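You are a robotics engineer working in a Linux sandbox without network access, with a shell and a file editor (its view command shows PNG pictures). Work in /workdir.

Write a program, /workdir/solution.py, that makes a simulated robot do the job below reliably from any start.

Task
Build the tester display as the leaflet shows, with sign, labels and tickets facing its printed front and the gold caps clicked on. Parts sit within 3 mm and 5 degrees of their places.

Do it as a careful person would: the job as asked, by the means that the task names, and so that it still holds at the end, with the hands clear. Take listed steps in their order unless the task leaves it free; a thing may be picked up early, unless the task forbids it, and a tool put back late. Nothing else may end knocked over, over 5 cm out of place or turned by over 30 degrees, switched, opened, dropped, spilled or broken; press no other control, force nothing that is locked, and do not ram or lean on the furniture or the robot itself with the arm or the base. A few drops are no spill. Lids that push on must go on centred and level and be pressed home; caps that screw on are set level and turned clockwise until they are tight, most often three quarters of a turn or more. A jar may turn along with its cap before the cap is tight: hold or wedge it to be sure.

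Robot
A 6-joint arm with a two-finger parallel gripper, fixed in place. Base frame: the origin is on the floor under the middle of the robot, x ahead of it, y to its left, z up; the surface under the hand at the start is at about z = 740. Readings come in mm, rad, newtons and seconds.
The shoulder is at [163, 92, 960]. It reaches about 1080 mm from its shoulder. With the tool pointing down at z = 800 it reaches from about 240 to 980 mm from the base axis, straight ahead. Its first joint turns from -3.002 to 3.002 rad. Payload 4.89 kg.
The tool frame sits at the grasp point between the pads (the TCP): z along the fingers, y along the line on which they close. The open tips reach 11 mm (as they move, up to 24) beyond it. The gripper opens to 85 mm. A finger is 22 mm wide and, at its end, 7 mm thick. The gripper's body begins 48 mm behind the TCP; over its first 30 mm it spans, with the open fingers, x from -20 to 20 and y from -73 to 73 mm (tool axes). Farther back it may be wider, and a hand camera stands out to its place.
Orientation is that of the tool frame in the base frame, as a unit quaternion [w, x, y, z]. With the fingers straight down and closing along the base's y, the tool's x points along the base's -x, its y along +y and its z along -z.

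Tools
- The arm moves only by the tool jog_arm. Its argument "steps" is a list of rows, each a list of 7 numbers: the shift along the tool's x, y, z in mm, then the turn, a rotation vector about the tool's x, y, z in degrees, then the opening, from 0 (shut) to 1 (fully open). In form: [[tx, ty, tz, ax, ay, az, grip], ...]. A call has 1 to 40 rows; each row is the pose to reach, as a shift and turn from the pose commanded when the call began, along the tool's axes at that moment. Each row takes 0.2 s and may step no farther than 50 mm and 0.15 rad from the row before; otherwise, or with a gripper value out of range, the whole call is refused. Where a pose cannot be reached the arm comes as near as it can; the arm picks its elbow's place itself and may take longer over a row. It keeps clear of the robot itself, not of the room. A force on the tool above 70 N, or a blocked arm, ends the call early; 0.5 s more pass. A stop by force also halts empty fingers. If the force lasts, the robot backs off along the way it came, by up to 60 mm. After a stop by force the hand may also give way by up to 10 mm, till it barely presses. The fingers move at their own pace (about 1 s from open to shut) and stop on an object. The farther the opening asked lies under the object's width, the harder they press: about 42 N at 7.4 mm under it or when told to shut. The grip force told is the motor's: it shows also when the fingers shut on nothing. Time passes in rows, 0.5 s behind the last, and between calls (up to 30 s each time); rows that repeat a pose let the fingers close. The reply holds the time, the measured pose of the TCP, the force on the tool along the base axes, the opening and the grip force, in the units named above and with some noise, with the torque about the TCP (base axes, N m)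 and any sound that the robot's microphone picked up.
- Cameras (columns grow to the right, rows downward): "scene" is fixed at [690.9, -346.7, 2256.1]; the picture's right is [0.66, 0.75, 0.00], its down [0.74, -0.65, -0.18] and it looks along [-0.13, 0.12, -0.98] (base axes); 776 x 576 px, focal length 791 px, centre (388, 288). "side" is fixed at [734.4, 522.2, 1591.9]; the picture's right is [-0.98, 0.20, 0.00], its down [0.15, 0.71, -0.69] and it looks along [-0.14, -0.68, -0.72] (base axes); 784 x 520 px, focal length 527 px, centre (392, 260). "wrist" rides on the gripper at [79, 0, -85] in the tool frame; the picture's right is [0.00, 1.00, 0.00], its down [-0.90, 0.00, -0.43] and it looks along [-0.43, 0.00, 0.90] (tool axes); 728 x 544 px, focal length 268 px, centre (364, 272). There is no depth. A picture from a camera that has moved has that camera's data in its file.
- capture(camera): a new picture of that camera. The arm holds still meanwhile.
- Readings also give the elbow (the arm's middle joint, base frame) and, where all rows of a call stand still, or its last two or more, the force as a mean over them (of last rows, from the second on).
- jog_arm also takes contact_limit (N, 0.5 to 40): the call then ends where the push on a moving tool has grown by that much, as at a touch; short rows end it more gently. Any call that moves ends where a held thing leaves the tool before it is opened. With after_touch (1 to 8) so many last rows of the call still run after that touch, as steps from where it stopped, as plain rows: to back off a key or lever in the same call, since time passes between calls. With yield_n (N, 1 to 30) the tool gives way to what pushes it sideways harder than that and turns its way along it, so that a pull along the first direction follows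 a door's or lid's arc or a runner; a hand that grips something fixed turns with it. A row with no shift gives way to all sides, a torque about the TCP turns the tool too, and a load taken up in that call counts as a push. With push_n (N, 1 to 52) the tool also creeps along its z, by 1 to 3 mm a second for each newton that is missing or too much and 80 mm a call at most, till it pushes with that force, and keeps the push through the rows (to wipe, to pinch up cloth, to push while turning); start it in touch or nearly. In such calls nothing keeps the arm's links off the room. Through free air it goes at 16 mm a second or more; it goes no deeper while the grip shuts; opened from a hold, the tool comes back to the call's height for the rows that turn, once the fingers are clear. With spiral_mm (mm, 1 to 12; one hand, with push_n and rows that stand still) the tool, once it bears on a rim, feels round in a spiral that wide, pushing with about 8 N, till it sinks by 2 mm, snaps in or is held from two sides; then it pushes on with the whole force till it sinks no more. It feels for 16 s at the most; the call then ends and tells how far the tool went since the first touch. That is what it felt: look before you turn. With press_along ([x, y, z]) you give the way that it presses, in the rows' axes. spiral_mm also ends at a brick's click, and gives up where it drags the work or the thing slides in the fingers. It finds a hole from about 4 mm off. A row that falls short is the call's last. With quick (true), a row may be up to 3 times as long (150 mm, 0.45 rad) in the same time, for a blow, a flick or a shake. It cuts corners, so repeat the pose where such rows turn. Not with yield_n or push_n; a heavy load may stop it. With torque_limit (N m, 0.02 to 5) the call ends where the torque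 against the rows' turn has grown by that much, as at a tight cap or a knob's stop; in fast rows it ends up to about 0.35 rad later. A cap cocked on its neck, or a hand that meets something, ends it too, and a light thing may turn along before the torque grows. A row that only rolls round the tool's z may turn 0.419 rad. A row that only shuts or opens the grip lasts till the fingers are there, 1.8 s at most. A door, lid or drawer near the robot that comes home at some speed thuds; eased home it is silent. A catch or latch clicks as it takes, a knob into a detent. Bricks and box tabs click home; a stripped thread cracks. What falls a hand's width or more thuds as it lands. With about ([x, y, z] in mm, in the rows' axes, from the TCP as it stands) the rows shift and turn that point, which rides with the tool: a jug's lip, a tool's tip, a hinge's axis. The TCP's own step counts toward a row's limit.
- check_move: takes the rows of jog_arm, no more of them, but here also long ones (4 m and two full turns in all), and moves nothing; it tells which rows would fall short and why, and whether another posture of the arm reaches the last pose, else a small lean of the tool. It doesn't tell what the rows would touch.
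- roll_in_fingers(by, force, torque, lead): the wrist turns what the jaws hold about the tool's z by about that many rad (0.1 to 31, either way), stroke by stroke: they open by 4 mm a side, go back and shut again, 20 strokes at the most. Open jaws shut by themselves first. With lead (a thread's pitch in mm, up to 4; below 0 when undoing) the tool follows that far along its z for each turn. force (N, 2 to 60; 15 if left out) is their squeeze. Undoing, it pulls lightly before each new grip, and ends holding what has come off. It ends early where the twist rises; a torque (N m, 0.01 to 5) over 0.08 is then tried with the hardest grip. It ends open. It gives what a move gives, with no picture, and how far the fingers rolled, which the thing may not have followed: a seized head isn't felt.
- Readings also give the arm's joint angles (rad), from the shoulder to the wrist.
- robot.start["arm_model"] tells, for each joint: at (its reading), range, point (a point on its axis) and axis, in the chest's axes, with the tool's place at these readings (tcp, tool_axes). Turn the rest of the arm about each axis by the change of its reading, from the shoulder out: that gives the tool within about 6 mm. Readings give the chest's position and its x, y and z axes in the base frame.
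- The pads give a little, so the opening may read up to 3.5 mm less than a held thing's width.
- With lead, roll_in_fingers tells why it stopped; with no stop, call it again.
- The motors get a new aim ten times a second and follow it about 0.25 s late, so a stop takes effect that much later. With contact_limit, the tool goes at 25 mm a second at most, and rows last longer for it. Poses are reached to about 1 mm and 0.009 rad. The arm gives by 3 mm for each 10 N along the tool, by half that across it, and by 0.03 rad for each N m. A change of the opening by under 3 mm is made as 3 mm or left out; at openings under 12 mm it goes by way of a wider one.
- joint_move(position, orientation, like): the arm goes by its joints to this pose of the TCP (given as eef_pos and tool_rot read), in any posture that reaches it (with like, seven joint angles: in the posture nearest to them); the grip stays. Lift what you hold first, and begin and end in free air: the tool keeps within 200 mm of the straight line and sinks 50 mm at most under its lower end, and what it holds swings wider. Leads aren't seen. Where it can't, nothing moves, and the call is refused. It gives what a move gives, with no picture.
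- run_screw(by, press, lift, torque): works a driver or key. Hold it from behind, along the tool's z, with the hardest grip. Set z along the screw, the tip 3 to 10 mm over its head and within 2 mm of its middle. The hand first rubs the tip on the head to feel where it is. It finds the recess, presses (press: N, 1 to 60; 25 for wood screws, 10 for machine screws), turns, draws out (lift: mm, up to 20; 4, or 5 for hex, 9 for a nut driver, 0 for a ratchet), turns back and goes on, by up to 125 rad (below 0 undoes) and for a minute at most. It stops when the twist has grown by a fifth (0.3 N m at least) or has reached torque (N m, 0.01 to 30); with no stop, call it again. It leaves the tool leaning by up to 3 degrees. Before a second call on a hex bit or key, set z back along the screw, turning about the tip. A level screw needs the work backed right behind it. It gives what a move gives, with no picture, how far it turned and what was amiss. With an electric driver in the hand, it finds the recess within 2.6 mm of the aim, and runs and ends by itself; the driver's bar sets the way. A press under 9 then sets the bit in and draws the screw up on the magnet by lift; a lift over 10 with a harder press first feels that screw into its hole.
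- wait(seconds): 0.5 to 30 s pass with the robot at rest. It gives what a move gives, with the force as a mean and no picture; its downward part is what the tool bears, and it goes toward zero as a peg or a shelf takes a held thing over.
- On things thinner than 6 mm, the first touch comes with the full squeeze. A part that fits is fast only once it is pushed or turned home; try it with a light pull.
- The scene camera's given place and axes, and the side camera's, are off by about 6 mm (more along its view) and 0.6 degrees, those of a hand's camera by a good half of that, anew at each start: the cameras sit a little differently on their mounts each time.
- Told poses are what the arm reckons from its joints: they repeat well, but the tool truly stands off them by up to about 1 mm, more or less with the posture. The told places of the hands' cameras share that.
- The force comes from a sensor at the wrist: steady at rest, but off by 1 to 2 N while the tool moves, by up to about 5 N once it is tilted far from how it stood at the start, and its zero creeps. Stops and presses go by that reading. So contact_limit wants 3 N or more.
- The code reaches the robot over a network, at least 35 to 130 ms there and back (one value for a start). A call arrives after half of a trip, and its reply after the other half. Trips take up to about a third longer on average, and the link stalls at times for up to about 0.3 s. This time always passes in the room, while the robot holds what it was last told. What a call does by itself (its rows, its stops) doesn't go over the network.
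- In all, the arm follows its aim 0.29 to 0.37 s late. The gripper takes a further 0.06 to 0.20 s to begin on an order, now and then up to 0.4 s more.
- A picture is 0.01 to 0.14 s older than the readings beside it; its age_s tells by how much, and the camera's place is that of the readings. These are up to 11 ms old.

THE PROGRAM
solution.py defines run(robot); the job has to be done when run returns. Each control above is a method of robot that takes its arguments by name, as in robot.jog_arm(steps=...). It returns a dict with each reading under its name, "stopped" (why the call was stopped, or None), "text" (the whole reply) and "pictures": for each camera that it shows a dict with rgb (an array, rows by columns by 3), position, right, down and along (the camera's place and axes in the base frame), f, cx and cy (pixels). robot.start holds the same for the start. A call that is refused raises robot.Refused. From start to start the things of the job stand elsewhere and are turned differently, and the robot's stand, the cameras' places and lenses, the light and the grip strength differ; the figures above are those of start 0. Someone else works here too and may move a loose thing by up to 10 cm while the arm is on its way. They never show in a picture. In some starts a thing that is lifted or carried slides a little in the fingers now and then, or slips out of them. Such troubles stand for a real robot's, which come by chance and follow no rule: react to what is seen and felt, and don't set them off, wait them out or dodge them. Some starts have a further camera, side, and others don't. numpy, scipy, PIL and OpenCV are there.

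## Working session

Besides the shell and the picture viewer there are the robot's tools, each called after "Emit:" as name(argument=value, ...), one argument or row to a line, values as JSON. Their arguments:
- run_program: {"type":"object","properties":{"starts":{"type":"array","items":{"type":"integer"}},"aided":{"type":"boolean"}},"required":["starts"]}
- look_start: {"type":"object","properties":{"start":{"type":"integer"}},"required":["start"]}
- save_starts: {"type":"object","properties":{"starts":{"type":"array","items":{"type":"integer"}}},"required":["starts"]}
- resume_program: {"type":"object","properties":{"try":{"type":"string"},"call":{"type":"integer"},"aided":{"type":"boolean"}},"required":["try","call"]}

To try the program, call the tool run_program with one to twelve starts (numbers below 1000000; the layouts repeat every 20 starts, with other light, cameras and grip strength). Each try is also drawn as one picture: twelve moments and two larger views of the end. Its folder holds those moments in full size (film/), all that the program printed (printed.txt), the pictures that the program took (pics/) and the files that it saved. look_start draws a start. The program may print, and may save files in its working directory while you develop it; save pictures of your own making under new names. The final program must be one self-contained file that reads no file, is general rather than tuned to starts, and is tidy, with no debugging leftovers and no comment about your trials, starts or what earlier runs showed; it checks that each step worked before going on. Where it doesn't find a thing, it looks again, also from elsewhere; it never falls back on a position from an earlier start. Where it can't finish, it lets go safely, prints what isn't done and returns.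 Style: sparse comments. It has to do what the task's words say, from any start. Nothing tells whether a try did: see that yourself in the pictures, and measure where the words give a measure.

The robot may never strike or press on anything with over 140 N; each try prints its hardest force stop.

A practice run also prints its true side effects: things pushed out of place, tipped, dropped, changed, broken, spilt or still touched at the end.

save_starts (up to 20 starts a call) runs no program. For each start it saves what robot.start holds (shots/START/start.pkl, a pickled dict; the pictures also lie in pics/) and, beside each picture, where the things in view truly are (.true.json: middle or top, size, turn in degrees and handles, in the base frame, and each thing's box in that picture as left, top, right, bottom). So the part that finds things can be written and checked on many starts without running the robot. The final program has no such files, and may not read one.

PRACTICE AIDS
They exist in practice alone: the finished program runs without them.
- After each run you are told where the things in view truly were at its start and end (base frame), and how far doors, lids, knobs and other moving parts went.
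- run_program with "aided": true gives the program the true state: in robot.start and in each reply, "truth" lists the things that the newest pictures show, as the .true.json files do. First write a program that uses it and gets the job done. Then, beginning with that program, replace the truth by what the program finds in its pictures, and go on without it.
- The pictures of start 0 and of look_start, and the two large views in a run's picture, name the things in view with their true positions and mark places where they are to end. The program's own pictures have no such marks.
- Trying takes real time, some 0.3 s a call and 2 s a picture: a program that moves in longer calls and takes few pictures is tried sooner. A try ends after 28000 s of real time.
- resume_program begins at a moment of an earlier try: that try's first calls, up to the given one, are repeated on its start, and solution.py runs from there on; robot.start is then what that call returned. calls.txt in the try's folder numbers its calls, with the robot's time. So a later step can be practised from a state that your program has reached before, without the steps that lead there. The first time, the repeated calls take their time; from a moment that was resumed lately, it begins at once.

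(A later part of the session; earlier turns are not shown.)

```bash
cd /workdir; cat dev/p2.py; cat dev/find_t.py
```

```text
# ---------------------------------------------------------------- the kit and the leaflet

TABLE_Z = 740.0
MAT_SIZE, MAT_THICKNESS = (866.0, 320.0), 9.0
BASE_THICKNESS, LEAFLET_WIDTH, WALL_Y = 26.0, 420.0, 485.0
POST_X, POST_Y, SUPPORT_X, SHELF_Y, POT_Y, TICKET_Y = 107.5, 71.0, 118.0, 21.0, -41.0, -78.0
POT_XS, TESTER_XS = (-96.0, -32.0, 32.0, 96.0), (-81.0, -27.0, 27.0, 81.0)
POST_TOP, GROOVE, SHOULDER, SHELF_TOP = 210.0, 60.0, 66.0, 18.0
LABEL_HALF_ANGLE, LABEL_HEIGHTS = 52.0, np.arange(19.0, 56.0, 1.5)
LID_WORDS = {"green": ("sage", 22.8, 9.6), "blue": ("almond", 29.1, 6.6), "brown": ("shea", 26.1, 10.5)}
TICKET_WORDS = {"green": ("sage", 29.6, 10.6), "blue": ("almond", 31.1, 6.5), "brown": ("shea", 30.0, 11.4)}


class Plate(Shape):
    """A white board with slots (x, y, width, depth) and round wells (x, y, radius) in its top."""

    def __init__(self, size, bottom, top, slots, wells):
        self.size, self.slots, self.wells = size, slots, wells
        edges = [rectangle(*size, top, spacing=5)]
        edges += [rectangle(w, d, top, x, y, hole=True) for x, y, w, d in slots]
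        edges += [circle(r, top, x, y, hole=True, count=28) for x, y, r in wells]
        super().__init__([block(*size, bottom, top)], edges, bright=True)

    def over_holes(self, points, margin=1.5):
        x, y = points[:, :2].T
        return np.any([np.maximum(np.abs(x - a) - w / 2, np.abs(y - b) - d / 2) < margin for a, b, w, d in self.slots]
                      + [np.hypot(x - a, y - b) - radius < margin for a, b, radius in self.wells], axis=0)

    def drawing(self, cell):
        x, y = grid_of(np.array(self.size) / 2 + 9, cell / 3)
        shade = np.where((np.abs(x) < self.size[0] / 2) & (np.abs(y) < self.size[1] / 2), 1.0, 0.55)
        for cx, cy, width, depth in self.slots:
            shade[(np.abs(x - cx) < width / 2) & (np.abs(y - cy) < depth / 2)] = 0.3
        for cx, cy, radius in self.wells:
            shade[np.hypot(x - cx, y - cy) < radius] = 0.8
        return cv2.resize(shade.astype(np.float32), None, fx=1 / 3, fy=1 / 3,
                          interpolation=cv2.INTER_AREA)


def grid_of(half, cell):
    return np.meshgrid(*[np.arange(-(h // cell), h // cell + 1) * cell for h in half])


def post_shape():
    middle = POST_TOP / 2
    edges = prism([(-10, -9, middle), (10, -9, middle), (10, 9, middle), (-10, 9, middle)],
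                  (0, 0, middle))
    edges = edges[(edges[:, 0] < 9.9) | (np.abs(edges[:, 1]) > 3.9) | (edges[:, 2] < middle)]
    mouth = [(10, -3.9, POST_TOP), (4, -3.9, POST_TOP), (4, 3.9, POST_TOP), (10, 3.9, POST_TOP)]
    return Shape([block(20, 18, 0, POST_TOP), drum(3.1, POST_TOP, POST_TOP + 9)],
                 [edges] + [line(a, b, UP) for a, b in zip(mouth, mouth[1:])])


def stepped(width, shoulder, upper_width, top):
    half = [(width / 2, 0), (width / 2, shoulder), (upper_width / 2, shoulder), (upper_width / 2, top)]
    return half + [(-a, z) for a, z in half[::-1]]


def spots(xs, ys, zs):
    return np.array(list(itertools.product(xs, ys, zs)), float)


@dataclass(eq=False)
class Kind:
    shape: Shape
    core: np.ndarray            # points well inside it, to find it by its colour
    widths: dict                # tool yaw in its frame: width between the pads
    grips: list                 # x and height of the grip's middle, and how far the tips go beyond
    margins: tuple = (14, 12)   # how much wider the fingers open to take it and to leave it
    rack: tuple = None          # width, depth and height of its share of the rack that it comes in
    squeeze: float = 10         # how far under its width the fingers are sent
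    spins: tuple = (0,)         # the turns in which it fits its place
    leans: tuple = (0, 10, -10, 15, 20, -20, 25, -25, 30, -30, 35, -35, 40, -40)
    pinches: tuple = ()         # frames and widths at which to take it when it has fallen
    twins: tuple = ((0, 0),)    # flips and turns after which it looks much the same
    prints: tuple = ()          # other colours than its own, and the solids within which it has them
    plain: float = 0.65         # the share of its outline that a good view bears out at least
    search: tuple = (1, 1)      # how widely to feel for its hole, along its x and y
    play: tuple = (0, 0)        # how far it can lean in its hole, about its x and y

    @property
    def round(self):
        return self.shape.solids[0].round

    def twin(self, flip, spin):
        body = {POST: POST_TOP, CAP: 12}.get(self, self.shape.height)
        return shift(z=body / 2) @ turn(y=flip) @ turn(z=spin) @ shift(z=-body / 2)


def all_round(width):
    return dict.fromkeys(ANY_WAY, width)


def end_to_end(middle, length, x=0.0):
    return shift(x, 0, middle) @ turn(x=90), {90: length, -90: length}


ANY_WAY = tuple(range(-180, 180, 10))
END_FOR_END = ((0, 0), (180, 0))
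FOUR_WAYS = tuple(itertools.product((0, 180), (0, 180)))
BASE = Plate((272.4, 182.3), -BASE_THICKNESS, 0,
             [(s * POST_X, POST_Y, 20.5, 18.3) for s in (-1, 1)]
             + [(s * SUPPORT_X, SHELF_Y, 8.4, 58.3) for s in (-1, 1)]
             + [(x, TICKET_Y, 40.8, 3.5) for x in POT_XS[:3]], [(x, POT_Y, 21.8) for x in POT_XS])
MAT = Shape([block(*MAT_SIZE, -MAT_THICKNESS, 0)], [rectangle(*MAT_SIZE, 0, hole=True, spacing=10)],
            bright=True)
RACK_FLOOR = 4.0
TICKET_RACK_SLOT = Shape([block(41.5, 4, 0, 7.7)], [rectangle(41.5, 4, 7.7, hole=True, spacing=1.2)], bright=True)

POST_WIDTHS = {0: 20, 180: 20, 90: 18, -90: 18}
POST = Kind(post_shape(), spots([0], [0], range(40, 205, 20)), POST_WIDTHS, [(0, 194, 15)],
            rack=(64, 46, 22), play=(2.6, 2.6), pinches=[(shift(z=z), POST_WIDTHS) for z in (185, 160, 130)],
            twins=tuple(itertools.product((0, 180), (0, 180, 90, -90))))
SIGN = Kind(Shape([block(206, 3, 0, 58), block(184, 3, 58, 88)],
                  [prism([(a, 0, z) for a, z in stepped(205.6, 58, 183.6, 88)], (0, 1.5, 0)),
                   loop([(-90, -1.5, 2), (90, -1.5, 2), (90, -1.5, 86), (-90, -1.5, 86)],
                        (0, -1, 0), None)]),
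            spots([-84, -36, 0, 40, 84], [0], [20, 76]), {90: 3, -90: 3},
            [(x, 70, 15) for x in (0, 15, -15, 25, -25, 35, -35)], (18, 14), rack=(236, 36, 17),
            pinches=[end_to_end(29, 58, x) for x in (96, -96, 99, -99)],
            twins=FOUR_WAYS, prints=[("white", block(220, 9, -9, 99)), ("sign", block(180, 2.5, 2, 86, y=-2)),
                                     ("gold", drum(21, 0.7, 4).at(shift(-61, 0, 44) @ turn(x=90)))])
CAP = Kind(Shape([drum(12.4, 0, 12)], [circle(12.4, 0, face=-UP), circle(12.4, 12, face=0 * UP),
                                       circle(3.3, 0, hole=True, face=-UP, count=12)], dome=(10.9, 12.5)),
           spots([-6, 0, 6], [-6, 0, 6], [11]), all_round(24.8), [(0, 8, 6), (0, 9, 3.5), (0, 10, 2.5)],
           spins=ANY_WAY, leans=(0, 10, -10, 20, -20, 30, -30), twins=END_FOR_END,
           pinches=[(shift(z=10), all_round(24.8)), end_to_end(11.7, 23.4)])
SUPPORT = Kind(Shape([block(8, 58, 0, SHOULDER), block(8, 28, SHOULDER, 84)],
                     [prism([(0, a, z) for a, z in stepped(57.8, 65.6, 28, 83.6)], (4, 0, 0))]),
               spots([0], [-22, 0, 22], [25, 42, 60]), {0: 8, 180: 8}, [(0, 66, 15)],
               rack=(64, 82, 15), spins=(0, 180), play=(2, 2),
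               pinches=[(shift(z=55), {0: 8, 180: 8}), (shift(z=76), {90: 28, -90: 28}),
                        (shift(z=45), {90: 58, -90: 58})])
SHELF = Kind(Plate((268.1, 56.2), 0, SHELF_TOP, [(s * SUPPORT_X, 0, 8.9, 28.9) for s in (-1, 1)],
                   [(x, 0, 15.9) for x in TESTER_XS]),
             None, {0: 31, 180: 31}, [(0, 14, 3.5)], (16, 12), spins=(0, 180), leans=(0, 6, 9))
TESTER = Kind(Shape([drum(14.9, 2, 67), drum(10.4, 72, 86.5)],
                    [circle(10.4, 86.5), circle(14.9, 1.5, face=-UP)]),
              np.vstack([spots([-5, 5], [-5, 5], [68, 80]), spots([-8, 8], [0], [8])]),
              all_round(30), [(0, 60, 8)], (12, 8),
              pinches=[(shift(z=z), all_round(width)) for z, width in ((54, 30), (32, 30), (80, 20.8))],
              twins=END_FOR_END, prints=[("white", block(24, 12, 17, 57, y=-14))])
POT = Kind(Shape([drum(20.6, 1, 24), drum(21.2, 24, 34.7), drum(20, 34.7, 36)],
                 [circle(20, 36), circle(21.2, 34.7), circle(21.2, 24, face=-UP), circle(20.3, 0.3, face=-UP)]),
           np.vstack([circle(16, 30, count=10)[:, :3], circle(16, 8, count=6)[:, :3]]),
           all_round(42), [(0, 28, 8)], (12, 8), squeeze=3, twins=END_FOR_END, plain=0.5,
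           pinches=[(shift(z=20), all_round(42)), end_to_end(18, 36)])
CUP = Kind(Shape([drum(20.9, 0, 45)],
                 [circle(20.9, 45), circle(19.6, 45, hole=True), circle(20.9, 0, face=-UP)]),
           np.vstack([circle(15, 45, count=10)[:, :3], circle(7, 45, count=4)[:, :3]]),
           all_round(41.8), [(0, 34, 10)], (12, 8), spins=ANY_WAY,
           pinches=[(shift(z=24), all_round(41.8))], twins=END_FOR_END, plain=0.5,
           prints=[("mirror", drum(25, -2, 47))])
TICKET = Kind(Shape([block(40, 3, 0, 27.8)],
                    [prism([(-19.9, 0, 0), (19.9, 0, 0), (19.9, 0, 27.7), (-19.9, 0, 27.7)],
                           (0, 1.5, 0))]),
              spots([-16, -8, 0, 8, 16], [0], [24]), {0: 40, 180: 40}, [(0, 20, 6)], (12, 8),
              rack=(84, 36, 11), squeeze=3, twins=FOUR_WAYS, search=(0.45, 0.9), play=(7, 0),
              pinches=[(shift(z=z), {0: 40, 180: 40}) for z in (22, 25, 14, 5)] + [end_to_end(13.9, 27.8)])

# Hue, its tolerance, and the range of saturation.
COLOURS = {"mat": (211, 25, 0.10, 0.42), "wood": (26, 9, 0.40, 0.90), "sign": (156, 20, 0.22, 1),
           "gold": (42, 8, 0.45, 1), "pink": (340, 18, 0.33, 1), "teal": (179, 14, 0.36, 1),
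           "orange": (28, 9, 0.62, 1), "purple": (268, 20, 0.30, 1), "green": (118, 26, 0.20, 1),
           "blue": (220, 12, 0.45, 1), "brown": (18, 9, 0.28, 0.85), "steel": (0, 999, -1, 0.16),
           "white": (0, 999, -1, 0.09), "dark": (0, 999, -1, 1)}
BRIGHTNESS = {"steel": (25, 160), "white": (90, 999), "dark": (-1, 35)}


@dataclass(eq=False)
class Part:
    """A part, its place on the base, how deep it sinks in there, and the parts that take it."""
    name: str
    kind: Kind
    colour: str
    place: np.ndarray
    depth: float
    hosts: tuple = ()
    pose: np.ndarray = None     # None while it isn't known where it is
    home: np.ndarray = None     # where it stood in its rack
    last_seen: np.ndarray = None
    misses: tuple = ()          # tool poses in which the fingers failed to get it
    doubted: bool = False
    done: bool = False
    clicked: bool = False
    flaw: str = None

    @property
    def colours(self):
        return list(dict.fromkeys([self.colour] + [colour for colour, _ in self.kind.prints]))

    @property
    def own_colours(self):
        return (self.colour, "white") if self.kind is SIGN else (self.colour,)

    @property
    def fallen(self):
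        return tilt(self.pose) > 20

    def at_home(self, pose):
        """Whether it is in its rack in this pose, either way up."""
        return (self.home is not None and norm(apply(pose - self.home, self.kind.shape.middle)) < 6
                and abs(tilt(pose) - 90) > 75)

    def veil(self, pose):
        """The height under which it shows no outline: a standing cup mirrors what it stands on."""
        return pose[2, 3] + 35 if self.kind is CUP and tilt(pose) < 20 else -np.inf

    def lose(self, pose=None):
        self.last_seen = apply(self.pose if pose is None else pose, self.kind.shape.middle)
        self.pose = None

    def solids(self):
        return [solid.at(self.pose) for solid in self.kind.shape.bulk]


def leaflet():
    """The parts in the order of the leaflet's steps 2 to 9; step 1 is the base."""
    sides = (("left", -1), ("right", 1))
    post_foot = support_foot = -18.0
    post_top, shelf_foot = post_foot + POST_TOP, support_foot + SHOULDER
    posts = [Part(f"{side} post", POST, "wood", standing((s * POST_X, POST_Y, post_foot), 90 + 90 * s),
                  -post_foot) for side, s in sides]
    sign = Part("sign", SIGN, "sign", shift(0, POST_Y, post_top - GROOVE), GROOVE, posts)
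    caps = [Part(f"{side} cap", CAP, "gold", shift(s * POST_X, POST_Y, post_top), 9, [post])
            for (side, s), post in zip(sides, posts)]
    supports = [Part(f"{side} support", SUPPORT, "wood", shift(s * SUPPORT_X, SHELF_Y, support_foot),
                     -support_foot) for side, s in sides]
    shelf = Part("shelf", SHELF, "white", shift(0, SHELF_Y, shelf_foot), 20, supports)
    testers = [Part(f"{colour} tester", TESTER, colour, shift(x, SHELF_Y, shelf_foot + SHELF_TOP - 12),
                    12, [shelf]) for colour, x in zip(("pink", "teal", "orange", "purple"), TESTER_XS)]
    creams = list(zip(("green", "blue", "brown"), POT_XS))
    pots = [Part(f"{colour} pot", POT, colour, shift(x, POT_Y, -8), 8) for colour, x in creams]
    cup = Part("steel cup", CUP, "steel", shift(POT_XS[3], POT_Y, -8), 8)
    tickets = [Part(f"{colour} ticket", TICKET, colour, shift(x, TICKET_Y, -8), 8) for colour, x in creams]
    return [*posts, sign, *caps, *supports, shelf, *testers, *pots, cup, *tickets]


"""find_t.py [set|r:n ...] : replay close searches"""
exec(open('dev/h.py').read())
LEVEL=int(os.environ.get('L',0)); rows=[]
SETS=json.load(open('dev/sets.json'))
args=[c for a in sys.argv[1:] for c in SETS.get(a,a).split()]
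def one(arg):
    r,n=arg.split(':'); n=int(n); f=glob.glob(rundir(r)+f'/states/{n:04d}_searched*')[0]; name=os.path.basename(f)[14:-4].replace('_',' ')
    b=bench_of(r,f'{n:04d}_searched'); p=b.P[name]; p.pose=p.pose if os.environ.get('KEEP') else None
    close=views_of(r,n-14,n)[-b.extra.get('close',5):]; m=b.extra['middle'].copy()
    if p.kind is SIGN and r.startswith('19'): m[2]=min(m[2],b.mat[2,3]+35)
    t=time.time(); pose,sh=b.scrutinise(p,close,m); out=f'{arg} {name} {len(close)}v {time.time()-t:.0f}s share {sh:.2f}'
    if pose is None: return out,None
    tf=rundir(r)+f'/truth/{n:04d}.pkl'; out+=f' tilt {tilt(pose):.0f}'
    T=[t for t in pickle.load(open(tf,'rb')) if t['name']==tname(p)] if os.path.exists(tf) else []
    if T:
        mid=apply(pose,(0,0,p.kind.shape.height/2)); t=min(T,key=lambda t:norm(mid-t['centre'])); out+=f" true {t['tilt']} err {(mid-t['centre']).round(1)}"
    else: out+=f' at {apply(inv(b.mat)@pose,p.kind.shape.middle).round()}'
    ims=[]
    for v in (close*2)[:int(os.environ.get('NV',2))]:
        S=int(min(200,p.kind.shape.radius*1.35*268/norm(v.camera[:3,3]-m)+6)); ims.append(cv2.resize(overlay(v,p.kind.shape,pose,S,max(1,110//S)),(190,190),interpolation=cv2.INTER_AREA))
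    im=np.hstack(ims); cv2.putText(im,arg,(3,14),0,.5,(255,255,0),1)
    return out,im
if __name__=='__main__':
    import multiprocessing as mp
    res=mp.Pool(2).map(one,args,1) if len(args)>1 and not LEVEL else map(one,args)
    for out,im in res:
        print(out)
        if im is not None: rows.append(im)
    C=max(1,8//int(os.environ.get('NV',2)))
    if rows:
        rows+=[rows[0]*0]*(-len(rows)%C); cv2.imwrite('/tmp/a.png',np.vstack([np.hstack(rows[i:i+C]) for i in range(0,len(rows),C)])[...,::-1])
```

```bash
cd /workdir; cat dev/p6.py
```

```text
# ---------------------------------------------------------------- building

STEEPEST = 62.0
PAD_SPOTS = ((11, 11), (7, 7), (4.5, 8), (3, 3), (1.7, 11), (1.35, 1.35))  # from a pad's end and lower side
SIGN_STAND = shift(y=-13.5)
UNSEEN, UNCLICKED = "isn't to be seen in its place", "hasn't clicked"


@dataclass
class Grasp:
    tool: np.ndarray            # the tool in the part's frame
    width: float
    opening: float
    cost: float = 0.0
    entry: np.ndarray = None    # the tool as its fingers begin to shut

    def __post_init__(self):
        self.entry = self.tool if self.entry is None else self.entry


@dataclass
class Goal:
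    pose: np.ndarray
    depth: float = 0.0
    cost: float = 0.0
    spin: float = None  # for a part's own place: how it is turned there


def spiral(count):
    """Offsets that cover a disc evenly, from its middle outward, and differently for each count."""
    k = np.arange(count)
    return 0.46 * np.sqrt(k)[:, None] * np.c_[np.sin(2.4 * k + count), np.cos(2.4 * k + count)]


def close_to(a, b, distance, angle):
    change = untwist(inv(a) @ b)
    return norm(change[:3]) < distance and norm(change[3:]) < angle


def rise_over(part, pose, tool):
    """The way out that takes the finger tips over the part."""
    tips = apply(tool, tip_reach(0) * UP)
    return float(np.clip(apply(pose, part.kind.shape.skin)[:, 2].max() - tips[2] + 12, 20, 80))


def grasps(part, cramped=False):
    """The ways to hold a part. A fallen or cramped one is taken aslant, with the pads' corners if need be."""
    kind, margin = part.kind, part.kind.margins[0]
    for lean, (index, (x, height, inset)), (yaw, width) in itertools.product(
            kind.leans, enumerate(kind.grips), kind.widths.items()):
        tool = shift(x, 0, height) @ pointing_down(yaw, lean) @ shift(z=inset - tip_reach(width))
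        yield Grasp(tool, width, width + margin, (lean < 0) / 2 + index / 2)
    for index, (centre, widths) in enumerate(kind.pinches if cramped or tilt(part.pose) > 6 else ()):
        for (yaw, width), lean in itertools.product(widths.items(), np.arange(-180, 180, 7.5)):
            pinch = centre @ pointing_down(yaw, lean)
            side, across, along = (part.pose @ pinch)[2, :3]
            if -along >= np.cos(np.radians(STEEPEST)) and abs(across) < (0.3 if kind.round else 0.6):
                for inset, aside in PAD_SPOTS:
                    tool = pinch @ shift(np.sign(side) * (11 - aside), 0, inset - tip_reach(width))
                    if gap(apply(tool, hand_points(round(width + 4))), kind.shape.bulk, 1) >= 1:
                        cost = index + (11 - inset) / 4 + (11 - aside) / 10
                        yield Grasp(tool, width, width + min(margin, 14), cost)
    if kind is SIGN and part.fallen:
        yield from scoops(np.sign(part.pose[2, 1]))


def scoops(back_up):
    """Grasps of the lying sign in which one finger reaches under its top edge."""
    for yaw, x, roll, opening in itertools.product((90, -90), (0, 25, -25, 50, -50), (20, 35, 45, 55), (31, 21)):
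        sine, cosine = np.sin(np.radians(roll)), np.cos(np.radians(roll))
        inset = min(25, (opening / 2 - 3 - 1.5 * cosine) / sine)
        depth = inset * cosine - 1.5 * sine
        top, hand = shift(x, 0, SIGN.shape.height), pointing_down(yaw) @ shift(z=-tip_reach(3))
        yield Grasp(top @ shift(z=-depth) @ hand, 3, opening, 4 + abs(x) / 20 + 60 / depth,
                    top @ shift(z=-inset) @ turn(x=-back_up * roll) @ hand)


class Planner(Surveyor):
    """Chooses how to take a part and where to take it."""

    def target(self, part):
        """Where a part belongs, going by the parts that take it."""
        if not part.hosts:
            return self.base @ part.place
        seats = np.tile(part.place[:3, 3] + part.depth * UP, (len(part.hosts), 1))
        if len(seats) == 2:
            seats[:, 0] = [host.place[0, 3] for host in part.hosts]
        moved = np.array([apply(inv(self.base) @ host.pose @ inv(host.place), seat)
                          for host, seat in zip(part.hosts, seats)])
        across = moved[-1] - moved[0]
        return (self.base @ shift(*(moved - seats).mean(0)) @ part.place
                @ turn(z=np.degrees(np.arctan2(across[1], across[0]))))

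    def awkwardness(self, tool, width, opening, rise, solids):
        """How tight it is for the hand to come to this pose and to leave it; inf if it can't."""
        stations = [shift(*h * way_out(tool)) @ tool for h in np.linspace(0, rise, 2 + int(rise / 22))]
        if not all(map(self.arm.reaches, (stations[0], stations[-1]))):
            return np.inf
        if gap(apply(tool, hand_points(round(width))), self.grounds(), 0) < -0.8:
            return np.inf
        room = 9.0
        for station in stations:
            room = self.clearance(station, opening, solids, room)
            if room < 1.2:
                return np.inf
        return 30 / room - 30 / 9 + 150 * max(0, self.arm.posture(stations[-1]).stretch - 0.95)

    def ease(self, pose, choice, solids):
        """The cost of the handiest of some grasps on a part in a pose."""
        lowest = np.inf
        options = [(grasp.cost + slant(pose @ grasp.entry) / 16, grasp) for grasp in choice
                   if slant(pose @ grasp.entry) < STEEPEST]
        for cost, grasp in sorted(options, key=lambda option: option[0]):
            if cost < lowest:
                cost += self.awkwardness(pose @ grasp.entry, grasp.width, grasp.opening, 25, solids)
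                lowest = min(lowest, cost)
        return lowest

    def plan(self, part, goals, choice=None):
        """The handiest grasp that is clear both at the part and at one of the goals, with that goal."""
        if not goals:
            return None
        held = part is self.held
        choice = choice or ([Grasp(inv(self.hold), self.grasp.width, 0)] if held else list(grasps(part)))
        solids, known = self.obstacles(part, BASE) + [BASE.solids[0].at(raised(self.base, -2))], {}
        first = part.pose @ np.array([grasp.entry for grasp in choice])
        last = np.array([goal.pose for goal in goals])[:, None] @ np.array([grasp.tool for grasp in choice])
        costs = np.degrees(np.arccos(np.clip(-last[..., :3, 1] @ self.base[:3, 0], -1, 1))) / 90
        costs += [grasp.cost for grasp in choice]
        for miss in () if held else part.misses:
            tips, camera = norm((first - miss)[:, :3] @ [[0, 79], [0, 0], [0, -85], [1, 1]], axis=1).T
            costs += 8 * (tips < 10) + np.clip(12 - camera / 10, 0, 8)
        costs += [[goal.cost + norm(untwist(inv(part.pose) @ goal.pose)[3:]) / 200] for goal in goals]
        for ends in [last] if held else [first, last]:
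            angles = slant(ends)
            costs += np.where(angles > STEEPEST, np.inf, angles / 16 + (angles / 40) ** 2)
            costs += 6 * ends[..., 2, 1] ** 2

        def tightness(pose, tool, width, opening, least):
            key = (np.rint(tool * 20).astype(int).tobytes(), width, opening)
            if key not in known:
                known[key] = self.awkwardness(tool, width, opening, max(least, rise_over(part, pose, tool)), solids)
            return known[key]

        best, lowest = None, np.inf
        for i, j in zip(*np.unravel_index(np.argsort(costs, None), costs.shape)):
            goal, grasp, cost = goals[i], choice[j], costs[i, j]
            if cost >= lowest:
                break
            if not held:
                cost += tightness(part.pose, first[j], grasp.width, grasp.opening, 0)
            if cost < lowest:
                shortfalls = {0, part.fallen * (2.5 if goal.depth else 5 * (tilt(goal.pose) > 20))}
                cost += min(4 * short + tightness(goal.pose, raised(last[i, j], short), grasp.width,
                                                  grasp.width + part.kind.margins[1], goal.depth + 18)
                            for short in shortfalls)
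            if cost < lowest:
                best, lowest = (grasp, goal), cost
        if best: dbg("plan", part.name, "width", best[0].width, "slants", slant(part.pose @ best[0].entry), slant(best[1].pose @ best[0].tool), "yaw", yaw_and_swing(inv(self.base) @ best[1].pose @ best[0].tool)[0], "goal", best[1].spin, untwist(inv(self.mat) @ best[1].pose).round(), lowest)  #dbg
        else: dbg("no plan", part.name, len(goals))  #dbg
        return best

    def free_spots(self, part):
        """Places on the mat with room to set a part down, the roomiest first."""
        x, y = grid_of(np.array(MAT_SIZE) / 2 - 45, 20)
        points = apply(self.mat, np.c_[x.ravel(), y.ravel(), np.full(x.size, 10)])
        room = np.min([solid.distance(points) for solid in self.obstacles(part)], axis=0)
        worth = np.minimum(room, 75) - 0.03 * norm(points - part.pose[:3, 3], axis=1) - 0.05 * y.ravel()
        worth[room < norm(part.kind.shape.skin[:, :2], axis=1).max() * (0.3 if part.kind is SHELF else 1) + 6] = -np.inf
        found = []
        while len(found) < 5 and worth.max() > -np.inf:
            found.append(points[worth.argmax()])
            worth[norm(points - found[-1], axis=1) < 50] = -np.inf
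        return [standing(point - 10 * UP, heading(self.base)) for point in found]

    def ledges(self, sign):
        """Where the fallen sign can lie on the base with room for a finger under its top edge."""
        back_up, solids, goals = np.sign(sign.pose[2, 1]), self.obstacles(sign), []
        lying = shift(z=1.5) @ turn(x=90) @ turn(z=90 - 90 * back_up) @ shift(z=20 - SIGN.shape.height)
        sides = (0, BASE.size[1]), (90, BASE.size[0]), (-90, BASE.size[0])
        for (yaw, across), along in itertools.product(sides, range(-60, 61, 20)):
            pose = self.base @ turn(z=yaw) @ shift(along, -across / 2) @ lying
            goals.append(Goal(pose, 0, self.ease(pose, scoops(back_up), solids) + abs(along) / 30))
        return goals

    def beds(self, part, spots):
        """Where a fallen part can lie on the mat, the cheaper the more room there is to stand it up."""
        shape, up, solids = part.kind.shape, part.pose[2, :3], self.obstacles(part)
        upper = np.degrees(np.arctan2(up[0], -up[1])) * part.kind.round
        sides = [turn(x=-90) @ turn(z=spin - upper) @ shift(*-shape.middle) for spin in (0, 90, 180, 270)]
        heights = [-apply(side, shape.skin)[:, 2].min() for side in sides]
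        sides = [raised(side, height) for side, height in zip(sides, heights) if side[2, :3] @ up > 0.98
                 or height < 1.2 * min(heights) and side[2, :3] @ up > -0.3 + 0.6 * (abs(up[2]) < 0.5)]
        goals = []
        for spot, yaw in itertools.product(spots, range(-180, 180, 30)):
            bed = spot @ turn(z=yaw)
            tools = [bed @ shift(0, shape.height / 3, 12) @ pointing_down(*hand) @ shift(z=-tip_reach(40))
                     for hand in ((0, -35), (180, 45))]
            cost = 40 + sum(min(12, self.awkwardness(tool, 40, 60, 30, solids)) for tool in tools)
            goals += [Goal(bed @ side, 0, cost) for side in sides]
        return goals

    def resting_places(self, part):
        """Where a part can wait: in its rack, upright on the mat or, if it has fallen, lying more handily."""
        kind, spots = part.kind, self.free_spots(part)
        goals = self.beds(part, spots) if part.fallen else []
        if kind is SIGN and part.fallen:
            goals += self.ledges(part)
        if part.home is not None:
            goals += [Goal(part.home @ turn(z=spin), kind.rack[2] - RACK_FLOOR, spin / 90) for spin in (0, 180)]
        for (rank, spot), yaw in itertools.product(enumerate(spots), range(-180, 180, 30)):
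            cost = 4 + rank + abs(yaw) / (100 if part.fallen else 15)
            goals.append(Goal(spot @ turn(z=yaw), 0, cost + 20 * (kind in (SIGN, TICKET))))
        racks, others = self.racks(), self.things(part, BASE)
        base = [BASE.solids[0].at(self.base)]
        return [goal for goal in goals if gap(skin := apply(goal.pose, kind.shape.skin), others, 1) >= 1
                and (goal.depth or gap(skin, others + racks, 4) >= 4 and gap(skin + 5 * UP, base, 4) >= 4)]

    def homeward(self, part, choice):
        """A grasp and a goal that take a part to its own place, or None."""
        if part.kind is SIGN and tilt(part.pose) > 8:
            return self.plan(part, [Goal(self.base @ SIGN_STAND, spin=0)], choice)
        if part.fallen and part.kind.round:
            return None
        return self.plan(part, [Goal(self.target(part) @ turn(z=spin), part.depth, spin=spin)
                                for spin in part.kind.spins], choice)

    def leads_on(self, part, pose):
        """Whether a part that rested in a pose could be taken to its place or, if it lay, be stood up."""
        present, part.pose = part.pose, pose
        choice = list(grasps(part))
        upright = [goal for goal in self.resting_places(part) if tilt(goal.pose) < 20] if part.fallen else []
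        found = self.homeward(part, choice) or self.plan(part, upright, choice)
        part.pose = present
        return found is not None

    def halfway(self, part, choice):
        """A grasp and a goal that leave a part where it is handier to take, or None."""
        goals = [goal for goal in self.resting_places(part) if not close_to(goal.pose, part.pose, 15, 15)]
        tried = []
        while len(tried) < 6 and (found := self.plan(part, goals, choice)):
            if self.leads_on(part, found[1].pose):
                return found
            tried.append(found)
            goals = [goal for goal in goals if not close_to(goal.pose, found[1].pose, 60, 50)]
        return tried[0] if tried else None

    def next_move(self, part):
        for cramped in (False, True)[int(tilt(part.pose) > 6):]:
            choice = list(grasps(part, cramped))
            found = self.homeward(part, choice) or self.halfway(part, choice)
            if found:
                return found
        return None

    def fingertips_at(self, part, point, stroke=np.zeros(3)):
        """The handiest pose in which the shut finger tips come down to a point and can make a stroke."""
        solids, options = self.obstacles(part, BASE) + [BASE.solids[0].at(raised(self.base, -2))], []
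        for lean, yaw in itertools.product(range(0, 51, 10), range(-180, 180, 30)):
            tool = frame((self.base @ pointing_down(yaw, lean))[:3, :3])
            tool = shift(*point - apply(tool, (10 * (lean > 0), 0, tip_reach(0)))) @ tool
            cost = max(self.awkwardness(shift(*share * stroke) @ tool, 0, 0, 25, solids) for share in (0, 0.5, 1))
            if gap(apply(raised(tool, 4), hand_points(0)), part.solids(), 1) >= 1:
                options.append((cost + lean / 8 + abs(yaw) / 200, tool))
        cost, tool = min(options, key=lambda option: option[0], default=(np.inf, None))
        if cost == np.inf:
            raise NoWay(f"the hand can't get at the {part.name}")
        return tool

    def nudges(self, part):
        """Strokes that bring a part into the open, the best first: from where, by how much, whether on its top."""
< truncated lines 272-466 >
...e) @ pose), share, level=1 + (not doubt))  #dbg
                host.pose = pose if share > 0.5 and (doubt or host.kind is SHELF) else self.base @ host.place
            target = self.target(part) @ turn(z=spin)
            if slid < 3:
                return target
            if part.kind is SIGN:
                self.regrip_sign()
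            elif not self.plan(part, [Goal(target, part.depth)]):
                break
        raise Trouble(f"the {part.name} has slid in the fingers")

    def height_over(self, target):
        return (self.arm.pose @ self.hold)[2, 3] - target[2, 3]

    def seat(self, target, depth, tries):
        """Lowers the held part into a hole, trying beside it where it meets the rim."""
        arm, kind, rim = self.arm, self.held.kind, depth
        above = raised(target @ inv(self.hold), rim + 3)
        arm.glide(raised(above, max(0.0, (arm.aim - above)[2, 3])))
        blocked, doubt = arm.advance((above - arm.aim)[:3, 3], 4), 2.5
        for dx, dy in () if blocked else spiral(tries) * kind.search:
            arm.settle(raised(target @ shift(dx, dy) @ inv(self.hold), rim + 3))
            for length in (depth + 10, 25):
                if arm.advance(-length * UP, 4, 1.5 if kind.squeeze < 5 else 3):
                    break
            sunk = rim - self.height_over(target)
            dbg("descent", (dx, dy), depth - sunk, arm.reply["force"], arm.reply.get("heard"))  #dbg
            if doubt < sunk < depth - 1.2 and kind is not CAP:
                arm.advance(-(depth - sunk + 6) * UP, 10, 2)
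                sunk = rim - self.height_over(target)
                dbg("push", depth - sunk, arm.reply["force"])  #dbg
            if sunk > max(3.5, depth - 6):
                return True
            arm.glide(raised(arm.aim, max(0.0, sunk) + 3), 10)
            if -2.5 < sunk < doubt:
                rim, doubt = rim - sunk, 1.4
        arm.glide(raised(arm.aim, 15), 10)
        return False

    def seat_sign(self, sign, target):
        """Dips one tab into its groove, leans that post aside a little, and swings the other tab in."""
        arm = self.arm

        def tipped(x, z, angle):
            return target @ shift(x, 0, sign.depth + z) @ turn(y=-angle) @ inv(self.hold)

        arm.glide(raised(arm.aim, 24))
        arm.glide(tipped(0, 42, 0))
        arm.settle(tipped(2.3, 40, 6))
        arm.jog([arm.aim] * 3)
        free = np.array(arm.reply["moment"])
        for pose in (tipped(2.3, 1.7, 6), tipped(-2.5, 1.7, 6), tipped(-1.9, -9, 0), tipped(0, -14, 0)):
            stopped = arm.jog(between(arm.aim, pose, 4, 1), contact_limit=4)
            torque = (arm.reply["moment"] - free) @ target[:3, 1]
            dbg("sign entry", bool(stopped), self.height_over(target), arm.reply["force"], torque)  #dbg
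            if stopped or abs(torque) > 0.16:
                break
        else:
            arm.advance((raised(self.base @ sign.place @ inv(self.hold), -9) - arm.aim)[:3, 3], 7)
            dbg("sign down", self.height_over(target), arm.reply["force"])  #dbg
            if self.height_over(target) < 8:
                return True
        arm.glide(raised(arm.aim, sign.depth + 45 - self.height_over(target)), 10)
        return False

    def wedge(self):
        """Turns a seated ticket till its ends touch opposite walls of its slot, which keeps it from tipping."""
        arm = self.arm
        axis = shift(*(arm.aim @ self.hold)[:3, 3])
        arm.jog([axis @ turn(z=angle) @ inv(axis) @ arm.aim for angle in np.arange(0.25, 3.6, 0.25)], torque_limit=0.15)
        dbg("wedge", untwist(inv(self.base) @ arm.pose @ self.hold))  #dbg

    def install(self, part, spin):
        """Puts the held part in its place."""
        self.arm.snapped = False
        for attempt, tries in enumerate((7, 16, 30)):
            if part.kind is SIGN and (attempt or tilt(part.pose) > 8):
                self.regrip_sign()
            target = self.line_up(part, spin, attempt > 0)
            dbg_state(self, "inspected " + part.name)  #dbg
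            if self.seat_sign(part, target) if part.kind is SIGN else self.seat(target, part.depth, tries):
                break
        else:
            raise Trouble(f"the {part.name} doesn't go in")
        if part.kind is CAP and not self.arm.snapped:
            self.arm.advance(-14 * UP, 24, 2)
            dbg("click", self.arm.reply.get("heard"), self.arm.reply["force"])  #dbg
        if part.kind is TICKET:
            self.wedge()
        part.done = True
        self.let_go(target @ turn(z=-spin))
        part.clicked = part.kind is CAP and self.arm.snapped

    def set_down(self, goal):
        """Puts the held part in its rack or on the mat. Tells whether it did."""
        arm = self.arm
        self.travel(raised(goal.pose @ inv(self.hold), goal.depth + 20))
        view = self.look()
        with contextlib.suppress(Trouble):
            self.feel_hold(view)
        if goal.depth and self.held.kind is TICKET:
            slot, share = fit(TICKET_RACK_SLOT, goal.pose, [view], (2, 2, 0, 0, 0, 1), (3, 3, 0, 0, 0, 1),
                              blockers=self.things())
            dbg("rack slot", untwist(inv(goal.pose) @ slot), share)  #dbg
            goal.pose = slot if share > 0.7 else goal.pose
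        if goal.depth:
            if not self.seat(goal.pose, goal.depth, 16):
                return False
        else:
            arm.glide(raised(goal.pose @ inv(self.hold), 20))
            arm.advance(-34 * UP, 3, 3)
        dbg("set down", self.height_over(goal.pose))  #dbg
        self.let_go(goal.pose)
        return True

    def put_away(self, rack=True):
        """Sets down what the fingers hold, wherever that can be done."""
        goals = [goal for goal in self.resting_places(self.held) if rack or not goal.depth]
        while found := self.plan(self.held, goals):
            if self.set_down(found[1]):
                return
            goals = [goal for goal in goals if not goal.depth]
        for spot in self.free_spots(self.held)[:1]:
            with contextlib.suppress(NoWay):
                self.travel(self.within_reach(raised(spot, 60 + self.held.kind.shape.height) @ pointing_down()))
        self.arm.advance(-320 * UP, 3, 8)
        self.let_go(self.arm.pose @ self.hold)

    def nudge(self, part):
        """Pushes or rolls a part that the fingers can't get round into the open, with their shut tips."""
        arm = self.arm
        arm.grip(0)
        for point, stroke, on_top in self.nudges(part):
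            with contextlib.suppress(NoWay):
                tool = self.fingertips_at(part, point, stroke)
                self.travel(raised(tool, 22))
                break
        else:
            raise Trouble(f"the hand can't get at the {part.name}")
        dbg("nudge", apply(inv(self.mat), point), stroke @ self.mat[:3, :3], on_top, slant(tool))  #dbg
        touched = arm.advance(-25 * UP, 3, 3)
        if on_top:
            arm.press(4, stroke)
        else:
            arm.settle(raised(arm.pose, 0.6 * touched))
            arm.advance(stroke, 7)
            arm.glide(shift(*25 * UP - 3 * unit(stroke)) @ arm.aim, 10)
        part.pose = shift(*stroke) @ part.pose

    def move(self, part):
        """Takes a part to its place, or a step nearer to that."""
        found = None if part.fallen and len(part.misses) > 1 else self.approach(part, self.next_move)
        if found is None:
            part.misses = ()
            self.nudge(part)
        else:
            grasp, goal = found
            self.close_on(part, grasp)
            self.lift()
            if goal.spin is not None:
                return self.install(part, goal.spin)
            if not self.set_down(goal):
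                self.put_away(rack=False)
        pose, share = self.look_closely(part, apply(part.pose, part.kind.shape.middle))
        if share > 0.6:
            part.pose = pose
        else:
            part.lose()

    def press_cap(self, cap):
        """Presses a cap home from above with the shut finger tips."""
        arm = self.arm
        on_top = self.fingertips_at(cap, apply(cap.pose, CAP.shape.height * UP))
        self.travel(raised(on_top, 22))
        arm.grip(0)
        arm.snapped = False
        for force in (32, 50):
            if not cap.clicked:
                arm.settle(raised(on_top, 6))
                arm.advance(-12 * UP, 4, 3)
                arm.press(force)
                cap.clicked = arm.snapped
                dbg("top press", force, cap.clicked, untwist(inv(on_top) @ arm.pose))  #dbg

    def straighten(self, sign):
        """Takes hold of the seated sign and brings it, and the posts with it, back to the middle."""
        place = self.base @ sign.place
        found = self.approach(sign, lambda part: self.plan(part, [Goal(place)]))
        if found:
            self.close_on(sign, found[0])
            try:
                self.arm.settle(raised(place, (sign.pose - place)[2, 3]) @ inv(self.hold))
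            finally:
                self.let_go(place)
            for part in self.parts:
                if part.done and part.kind in (POST, CAP):
                    part.pose = self.base @ part.place

    def fault(self, part, views, enough=0.45):
        """What the views show to be wrong with a seated part, or None."""
        pose, share = self.seen_in_place(part, views, 1.5)
        if share < enough:
            dbg("UNSEEN", part.name, share)  #dbg
            return UNSEEN
        part.pose = self.facing(part, pose, views)
        off = inv(self.base @ part.place) @ part.pose
        dbg("SEEN", part.name, untwist(off), share, len(views))  #dbg
        if part.kind is CAP and not part.clicked:
            return UNCLICKED
        if norm(apply(off, part.kind.shape.middle) - part.kind.shape.middle) > 2.4 or tilt(off) > 3.5:
            return "isn't quite in its place"
        if part.kind.spins is not ANY_WAY and min(abs(wrap(heading(off) - s)) for s in part.kind.spins) > 3:
            return "doesn't face the front"
        return None

    def examine(self, part):
        """A seated part's fault, going by a glance or, if that leaves a doubt, by views from three sides."""
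        if part.kind is not SIGN:
            fault = self.fault(part, [self.look()], part.kind.plain + 0.05)
            if fault in (None, UNCLICKED):
                return fault
        middle = apply(part.pose, part.kind.shape.middle)
        views = self.look_from([(middle, 130 + part.kind.shape.radius, yaw, 35) for yaw in (-45, 0, 45)])
        self.follow_base(views)
        return self.fault(part, views)

    def mend(self, part, fault):
        sign = self.part_of(SIGN)
        pinned = any(other.done and (part in other.hosts or other.kind is CAP and part is sign)
                     for other in self.parts)
        if fault is UNCLICKED:
            self.press_cap(part)
        elif part.kind in (POST, SIGN, CAP) and sign.done and fault is not UNSEEN:
            self.straighten(sign)
        elif not pinned and not part.clicked:
            part.done = False
            if fault is UNSEEN:
                part.lose()

    def free_hand(self):
        arm = self.arm
        part = self.held
        if part and arm.holds():
            self.put_away()
            return part.lose()
        if part:
            self.held = None
            part.lose(arm.pose @ self.hold)
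        clear = raised(arm.aim, 45)
        if arm.reaches(clear):
            arm.advance(45 * way_out(arm.aim), 10, 15)

    def see_to(self, part):
        """Works at a part until it sits in its place and looks right, as far as that can be done."""
        mended, troubles = 0, collections.Counter()
        for _ in range(24):
            try:
                if self.upset or part.pose is None:
                    self.free_hand()
                    self.arm.grip(FULL_OPENING)
                    self.survey_again()
                    self.upset = False
                self.arm.jog([self.arm.aim])  #dbg
                dbg_state(self, "before " + part.name)  #dbg
                if part.pose is None:
                    raise Trouble(f"the {part.name} isn't to be found")
                if not part.done:
                    self.move(part)
                    continue
                part.flaw = self.examine(part)
                if part.flaw is None or mended == 2:
                    return
                print(f"The {part.name} {part.flaw}.")
                mended += 1
                self.mend(part, part.flaw)
            except Trouble as trouble:
                dbg("TROUBLE", trouble)  #dbg
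                print(f"At the {part.name}: {str(trouble)[:70]}.")
                self.upset = True
                troubles[str(trouble)] += 1
                if troubles[str(trouble)] == 6:
                    break
        raise Trouble(f"the {part.name} can't be put in its place")

    def front_views(self):
        stations = [(-110, 20, 60, 230, -30, 35), (0, 71, 170, 260, 0, 35), (0, -20, 40, 230, 0, 40),
                    (110, 20, 60, 230, 30, 35), (0, 0, 60, 330, 0, 15)]
        views = self.look_from([(apply(self.base, s[:3]), *s[3:]) for s in stations])
        self.follow_base(views)
        return views

    def build(self):
        if "resume" in _S: _load(self, _S["resume"])  #dbg
        for attempts_left in (2, 1, 0):
            if self.surveyed: break  #dbg
            try:
                self.survey()
                break
            except Trouble:
                if not attempts_left:
                    raise
        for part in self.parts:
            if part.done: continue  #dbg
            self.see_to(part)
        self.arm.grip(FULL_OPENING)
        for _ in range(2):
            views = self.front_views()
            doubtful = [part for part in self.parts if self.fault(part, views)]
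            for part in doubtful:
                self.see_to(part)
            if not doubtful:
                break

    def finish(self):
        """Lets go safely, takes the hand clear, and tells what isn't done."""
        if self.base is not None:
            with contextlib.suppress(Trouble):
                self.free_hand()
            with contextlib.suppress(Trouble):
                self.arm.grip(FULL_OPENING)
                clear = self.vantage(self.base[:3, 3], 420, 0, 20)
                if clear is not None:
                    self.travel(clear)
        wanting = [f"the {part.name} {part.flaw if part.done else 'is not in its place'}"
                   for part in self.parts if part.flaw or not part.done]
        print("Not done: " + "; ".join(wanting) + "." if wanting else "The display is built.")


def run(robot):
    builder = Builder(robot)
    _S["builder"] = builder  #dbg
    try:
        builder.build()
    except Trouble as trouble:
        print(f"Stopped: {trouble}.")
    finally:
        builder.finish()
```

```bash
cd /workdir; sed -n 270,468p dev/p6.py
```

```text
    def nudges(self, part):
        """Strokes that bring a part into the open, the best first: from where, by how much, whether on its top."""
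        shape, solids, options = part.kind.shape, self.obstacles(part), []
        middle, skin = apply(part.pose, shape.middle), apply(part.pose, shape.skin)
        fence = solids + [block(2000, 200, -99, 99, 0, -MAT_SIZE[1] / 2 - 100).at(self.mat)]
        choice = [grasp for grasp in grasps(part) if slant(part.pose @ grasp.entry) < 25][::1 + 2 * part.kind.round]

        def outside(way, distance):
            points = middle + np.arange(0, shape.radius + 20, 0.5)[:, None] * way
            return points[np.argmax(shape.distance(apply(inv(part.pose), points)) > distance)]

        for angle, length in itertools.product(range(0, 360, 20), (20, 50)):
            way = turn(z=angle)[:3, 0]
            rooms = [gap(skin + share * length * way + 2.5 * UP, fence, 25) for share in (0, 0.3, 0.65, 1)]
            if min(rooms) > min(rooms[0], 2) - 0.7:
                cost = min(20, self.ease(shift(*length * way) @ part.pose, choice, solids)) - rooms[-1] / 5
                cost += self.rng.uniform(0, 3)
                options.append((cost, np.r_[outside(-way, 17)[:2], skin[:, 2].min() + 1], (length + 6) * way, False))
                rolls = part.kind.round and part.fallen and abs(way @ part.pose[:3, 2]) < 0.5
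                if rolls or skin[:, 2].min() > self.mat[2, 3] + 3:
                    options.append((cost + 2, outside(UP, 0), length * way, True))
        return [option[1:] for option in sorted(options, key=lambda option: option[0])]


class Builder(Planner):
    """Takes the parts one by one, seats them, checks them, and puts right what has gone wrong."""

    def __init__(self, robot):
        super().__init__(robot)
        self.grasp, self.firmness = None, 0.0
        self.upset = False

    def approach(self, part, choose):
        """Brings the hand over a part and makes sure of where that is. Returns choose's grasp and goal."""
        arm = self.arm
        for _ in range(4):
            found = choose(part)
            if found is None:
                return None
            grasp, before = found[0], part.pose
            if abs(arm.opening - grasp.opening) > 3:
                arm.grip(grasp.opening)
            tool = before @ grasp.entry
            over = shift(*rise_over(part, before, tool) * way_out(tool)) @ tool
            views = []
            if part.kind in (SIGN, TICKET) and not part.fallen:
                self.travel(self.within_reach(shift(*15 * UP - 60 * self.base[:3, 1]) @ over))
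                views.append(self.look())
            try:
                self.travel(over)
            except NoWay:
                part.misses += (tool,)
                raise
            views.append(self.look())
            pose, share = self.refit(part, before, views, 5)
            dbg("hover", untwist(inv(before) @ pose), share)  #dbg
            if share < (0.45 if part.doubted else part.kind.plain):
                part.doubted = True
                part.lose()
                raise Trouble(f"the {part.name} isn't where it was")
            part.pose = self.facing(part, pose, views)
            change = untwist(inv(before) @ part.pose)
            if part.kind in (POT, TESTER): dbg("facing", change[5])  #dbg
            if norm(change[:3]) < 4 and norm(change[3:]) < 7:
                self.mind_neighbours(part, views)
                return found
        raise Trouble(f"the {part.name} doesn't stand still")

    def mind_neighbours(self, part, views):
        for other in self.standing_about(part):
            if not other.done and other.kind is not CUP and norm((other.pose - part.pose)[:2, 3]) < 170:
                share = colour_share(other, other.pose, views, self.things(other) + self.racks())
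                dbg("neighbour", other.name, share, level=1 + (share > 0.4))  #dbg
                if share < 0.1 and not other.doubted:
                    other.doubted = True
                    raise Trouble(f"the {other.name} isn't where it was")

    def close_on(self, part, grasp):
        arm, tool = self.arm, part.pose @ grasp.entry
        out, rise = way_out(tool), rise_over(part, part.pose, tool)
        over, short = shift(*rise * out) @ tool, 0.0
        part.misses += (tool,)
        arm.settle(shift(*(rise - 8) * out) @ tool)
        flat = gap(apply(tool, hand_points(round(grasp.width))), self.grounds(), 1) < 1
        if arm.advance(-(rise - 8 + 5 * flat) * out, 6, 2 if flat else 5):
            growth = (tip_reach(grasp.opening) - tip_reach(grasp.width)) * tool[2, 2]
            growth -= (grasp.opening - grasp.width) / 2 * abs(tool[2, 1])
            short = (arm.pose - tool)[:3, 3] @ out + (max(growth, 0) if flat else 0.5)
            dbg("touched", short, flat, growth, arm.reply["force"])  #dbg
            if short > 3:
                arm.glide(over)
                raise Trouble(f"the fingers met something at the {part.name}")
        arm.settle(shift(*short * out) @ tool)
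        error = untwist(inv(arm.pose) @ tool) * (1, 0, 1, 0, 1, 0)
        arm.grip(grasp.width - part.kind.squeeze)
        dbg("gripped", arm.width, arm.reply["force"], untwist(inv(tool) @ arm.pose))  #dbg
        widest = grasp.width + 1.5 if grasp.entry is grasp.tool else grasp.opening - 3
        if not max(1.2, grasp.width - 4.5) < arm.width < widest:
            arm.grip(grasp.opening)
            arm.glide(over)
            raise Trouble(f"the fingers missed the {part.name}")
        self.held, self.hold, self.grasp = part, twist(error) @ inv(grasp.tool), grasp
        self.firmness, part.misses = arm.grip_force, ()
        if part.at_home(part.pose) and tilt(part.pose) < 8 and part.kind is not SIGN:
            part.home = standing(part.pose[:3, 3], heading(part.pose))

    def lift(self):
        arm, low = self.arm, self.arm.aim
        way = 36 * way_out(low) if self.grasp.entry is self.grasp.tool else 80 * UP
        try:
            arm.glide(shift(*way) @ low, 10)
        except Trouble:
            if arm.holds():
                arm.advance((low - arm.aim)[:3, 3], 3)
                self.let_go(self.held.pose)
            raise

    def let_go(self, pose):
        arm, part = self.arm, self.held
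        part.pose, self.held = pose, None
        arm.grip(max(arm.width, self.grasp.width) + part.kind.margins[1])
        out = way_out(arm.aim)
        rise = rise_over(part, pose, arm.pose) + max(0.0, (arm.pose - arm.aim)[:3, 3] @ out)
        arm.glide(shift(*rise * out) @ arm.aim, 10)

    def feel_hold(self, view):
        """Updates how the part sits in the fingers. Tells by how much it has slid."""
        part, before = self.held, view.tool @ self.hold
        shape, tips = part.kind.shape, tip_reach(self.arm.width)
        up, across = way_out(view.tool), view.tool[:3, 1]
        axes = frame(np.c_[np.cross(across, up), across, up], apply(view.tool, (tips - 10) * UP))
        pads = apply(view.tool, spots((-10, 0, 10), [0], tips - np.arange(1, 37, 5)))
        swing = 0.4 if slant(view.tool) < 25 or part.kind is SIGN else 2.0

        def tried(penalty, drop, span, loose):
            pose, share = fit(shape, shift(*-drop * up) @ before, [view], span, loose, axes)
            share *= shape.distance(apply(inv(pose), pads)).min() < 0
            return share * min(1.0, 0.8 + colour_share(part, pose, [view]) / 2) - penalty, share, pose

        found = [tried(0, 0, np.zeros(6), (0.6, 0.4, 0.6, 0.4, swing, 0.4))]
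        found += [tried(0.05 + abs(drop) / 400, drop, (0, 0, 4, 0, 0, 0), (0.6, 0.4, 4, 0.4, swing, 0.4))
                  for drop in (-4, 4, 12, 20, 28)]
        if swing > 1:
            found.append(tried(0.03, 0, (3, 0, 3, 0, 0, 0), (3, 0.4, 3, 0.4, 0.4, 0.4)))
        found.append(tried(0.3 / (1 + swing / 2), 0, (6, 0, 12, 0, 6 + 6 * swing, 0), (9, 0.4, 9, 0.4, 15, 0.4)))
        _, share, pose = max(found, key=lambda f: f[0])
        dbg("in hand", untwist(inv(axes) @ pose @ inv(before) @ axes), [f[0] for f in found], self.arm.width)  #dbg
        off_the_pads = part.kind.squeeze > 5 and self.arm.grip_force < 0.78 * self.firmness
        if share < 0.35 or off_the_pads or not -4.5 < self.arm.width - self.grasp.width < 2.5:
            raise Trouble(f"the {part.name} isn't in the fingers as it should be")
        self.hold, part.pose = inv(view.tool) @ pose, pose
        change = untwist(inv(before) @ pose)
        return max(norm(change[:3]), norm(change[3:5]))

    def regrip_sign(self):
        """Stands the held sign on the base, where it levels itself, and takes hold of it anew."""
        arm, sign, stand, old = self.arm, self.held, self.base @ SIGN_STAND, self.grasp
        self.travel(raised(stand @ old.tool, 55))
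        arm.advance(-70 * UP, 7, 3)
        dbg("sign stands", self.height_over(stand), arm.reply["force"], arm.reply["moment"])  #dbg
        sign.pose = stand
        choice = [grasp for grasp in grasps(sign) if grasp.tool[:3, 1] @ old.tool[:3, 1] > 0]
        found = self.plan(sign, [Goal(self.target(sign), sign.depth)], choice)
        self.grasp = found[0] if found else choice[0]
        arm.grip(13)
        arm.settle(stand @ self.grasp.tool)
        arm.grip(0)
        view = self.look()
        pose, _ = fit(SIGN.shape, stand, [view], (7, 0, 0, 0, 0, 0), (7, 0.6, 0.4, 0.6, 0.2, 0.4), stand @ shift(z=65))
        dbg("regripped", untwist(inv(stand) @ pose), _, arm.width)  #dbg
        self.hold = inv(view.tool) @ pose
        self.lift()

    def seen_in_place(self, part, views, span=0.0):
        kind, pose = part.kind, standing(self.target(part)[:3, 3], heading(part.pose))
        spans = np.r_[span, span * (kind is not TICKET), span, kind.play, 0]
        loose = spans + (0.3, 0.3, 0.5, 0.5, 0.5, 0 if kind.round else 1)
        hiding = self.held.solids() if self.held else []
        rim = -np.inf if kind in (SIGN, CAP, SHELF) else pose[2, 3] + part.depth + 0.5
        return fit(kind.shape, pose, views, spans, loose, raised(pose, 4 * (kind is TICKET)),
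                   blockers=self.things(part) + hiding, floor=max(rim, part.veil(pose)))

    def line_up(self, part, spin, doubt):
        """Holds the part over its place and looks at both. Returns the place."""
        aside = shift(y=-60, z=12) if part.kind is SIGN else shift()
        for _ in range(3):
            self.travel(raised(self.target(part) @ aside @ turn(z=spin) @ inv(self.hold), part.depth + 18))
            view = self.look()
            slid = self.feel_hold(view)
            if part.kind.round:
                angle = untwist(inv(part.pose) @ self.facing(part, part.pose, [view]))[5]
                if part.kind in (POT, TESTER): dbg("in hand facing", angle)  #dbg
                self.hold = self.hold @ turn(z=angle * (abs(angle) < 20))
            self.follow_base([view])
            for host in part.hosts:
                pose, share = self.seen_in_place(host, [view], 1.0 * (host.kind is SHELF))
                dbg("host", host.name, untwist(inv(self.base @ host.place) @ pose), share, level=1 + (not doubt))  #dbg
                host.pose = pose if share > 0.5 and (doubt or host.kind is SHELF) else self.base @ host.place
            target = self.target(part) @ turn(z=spin)
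```

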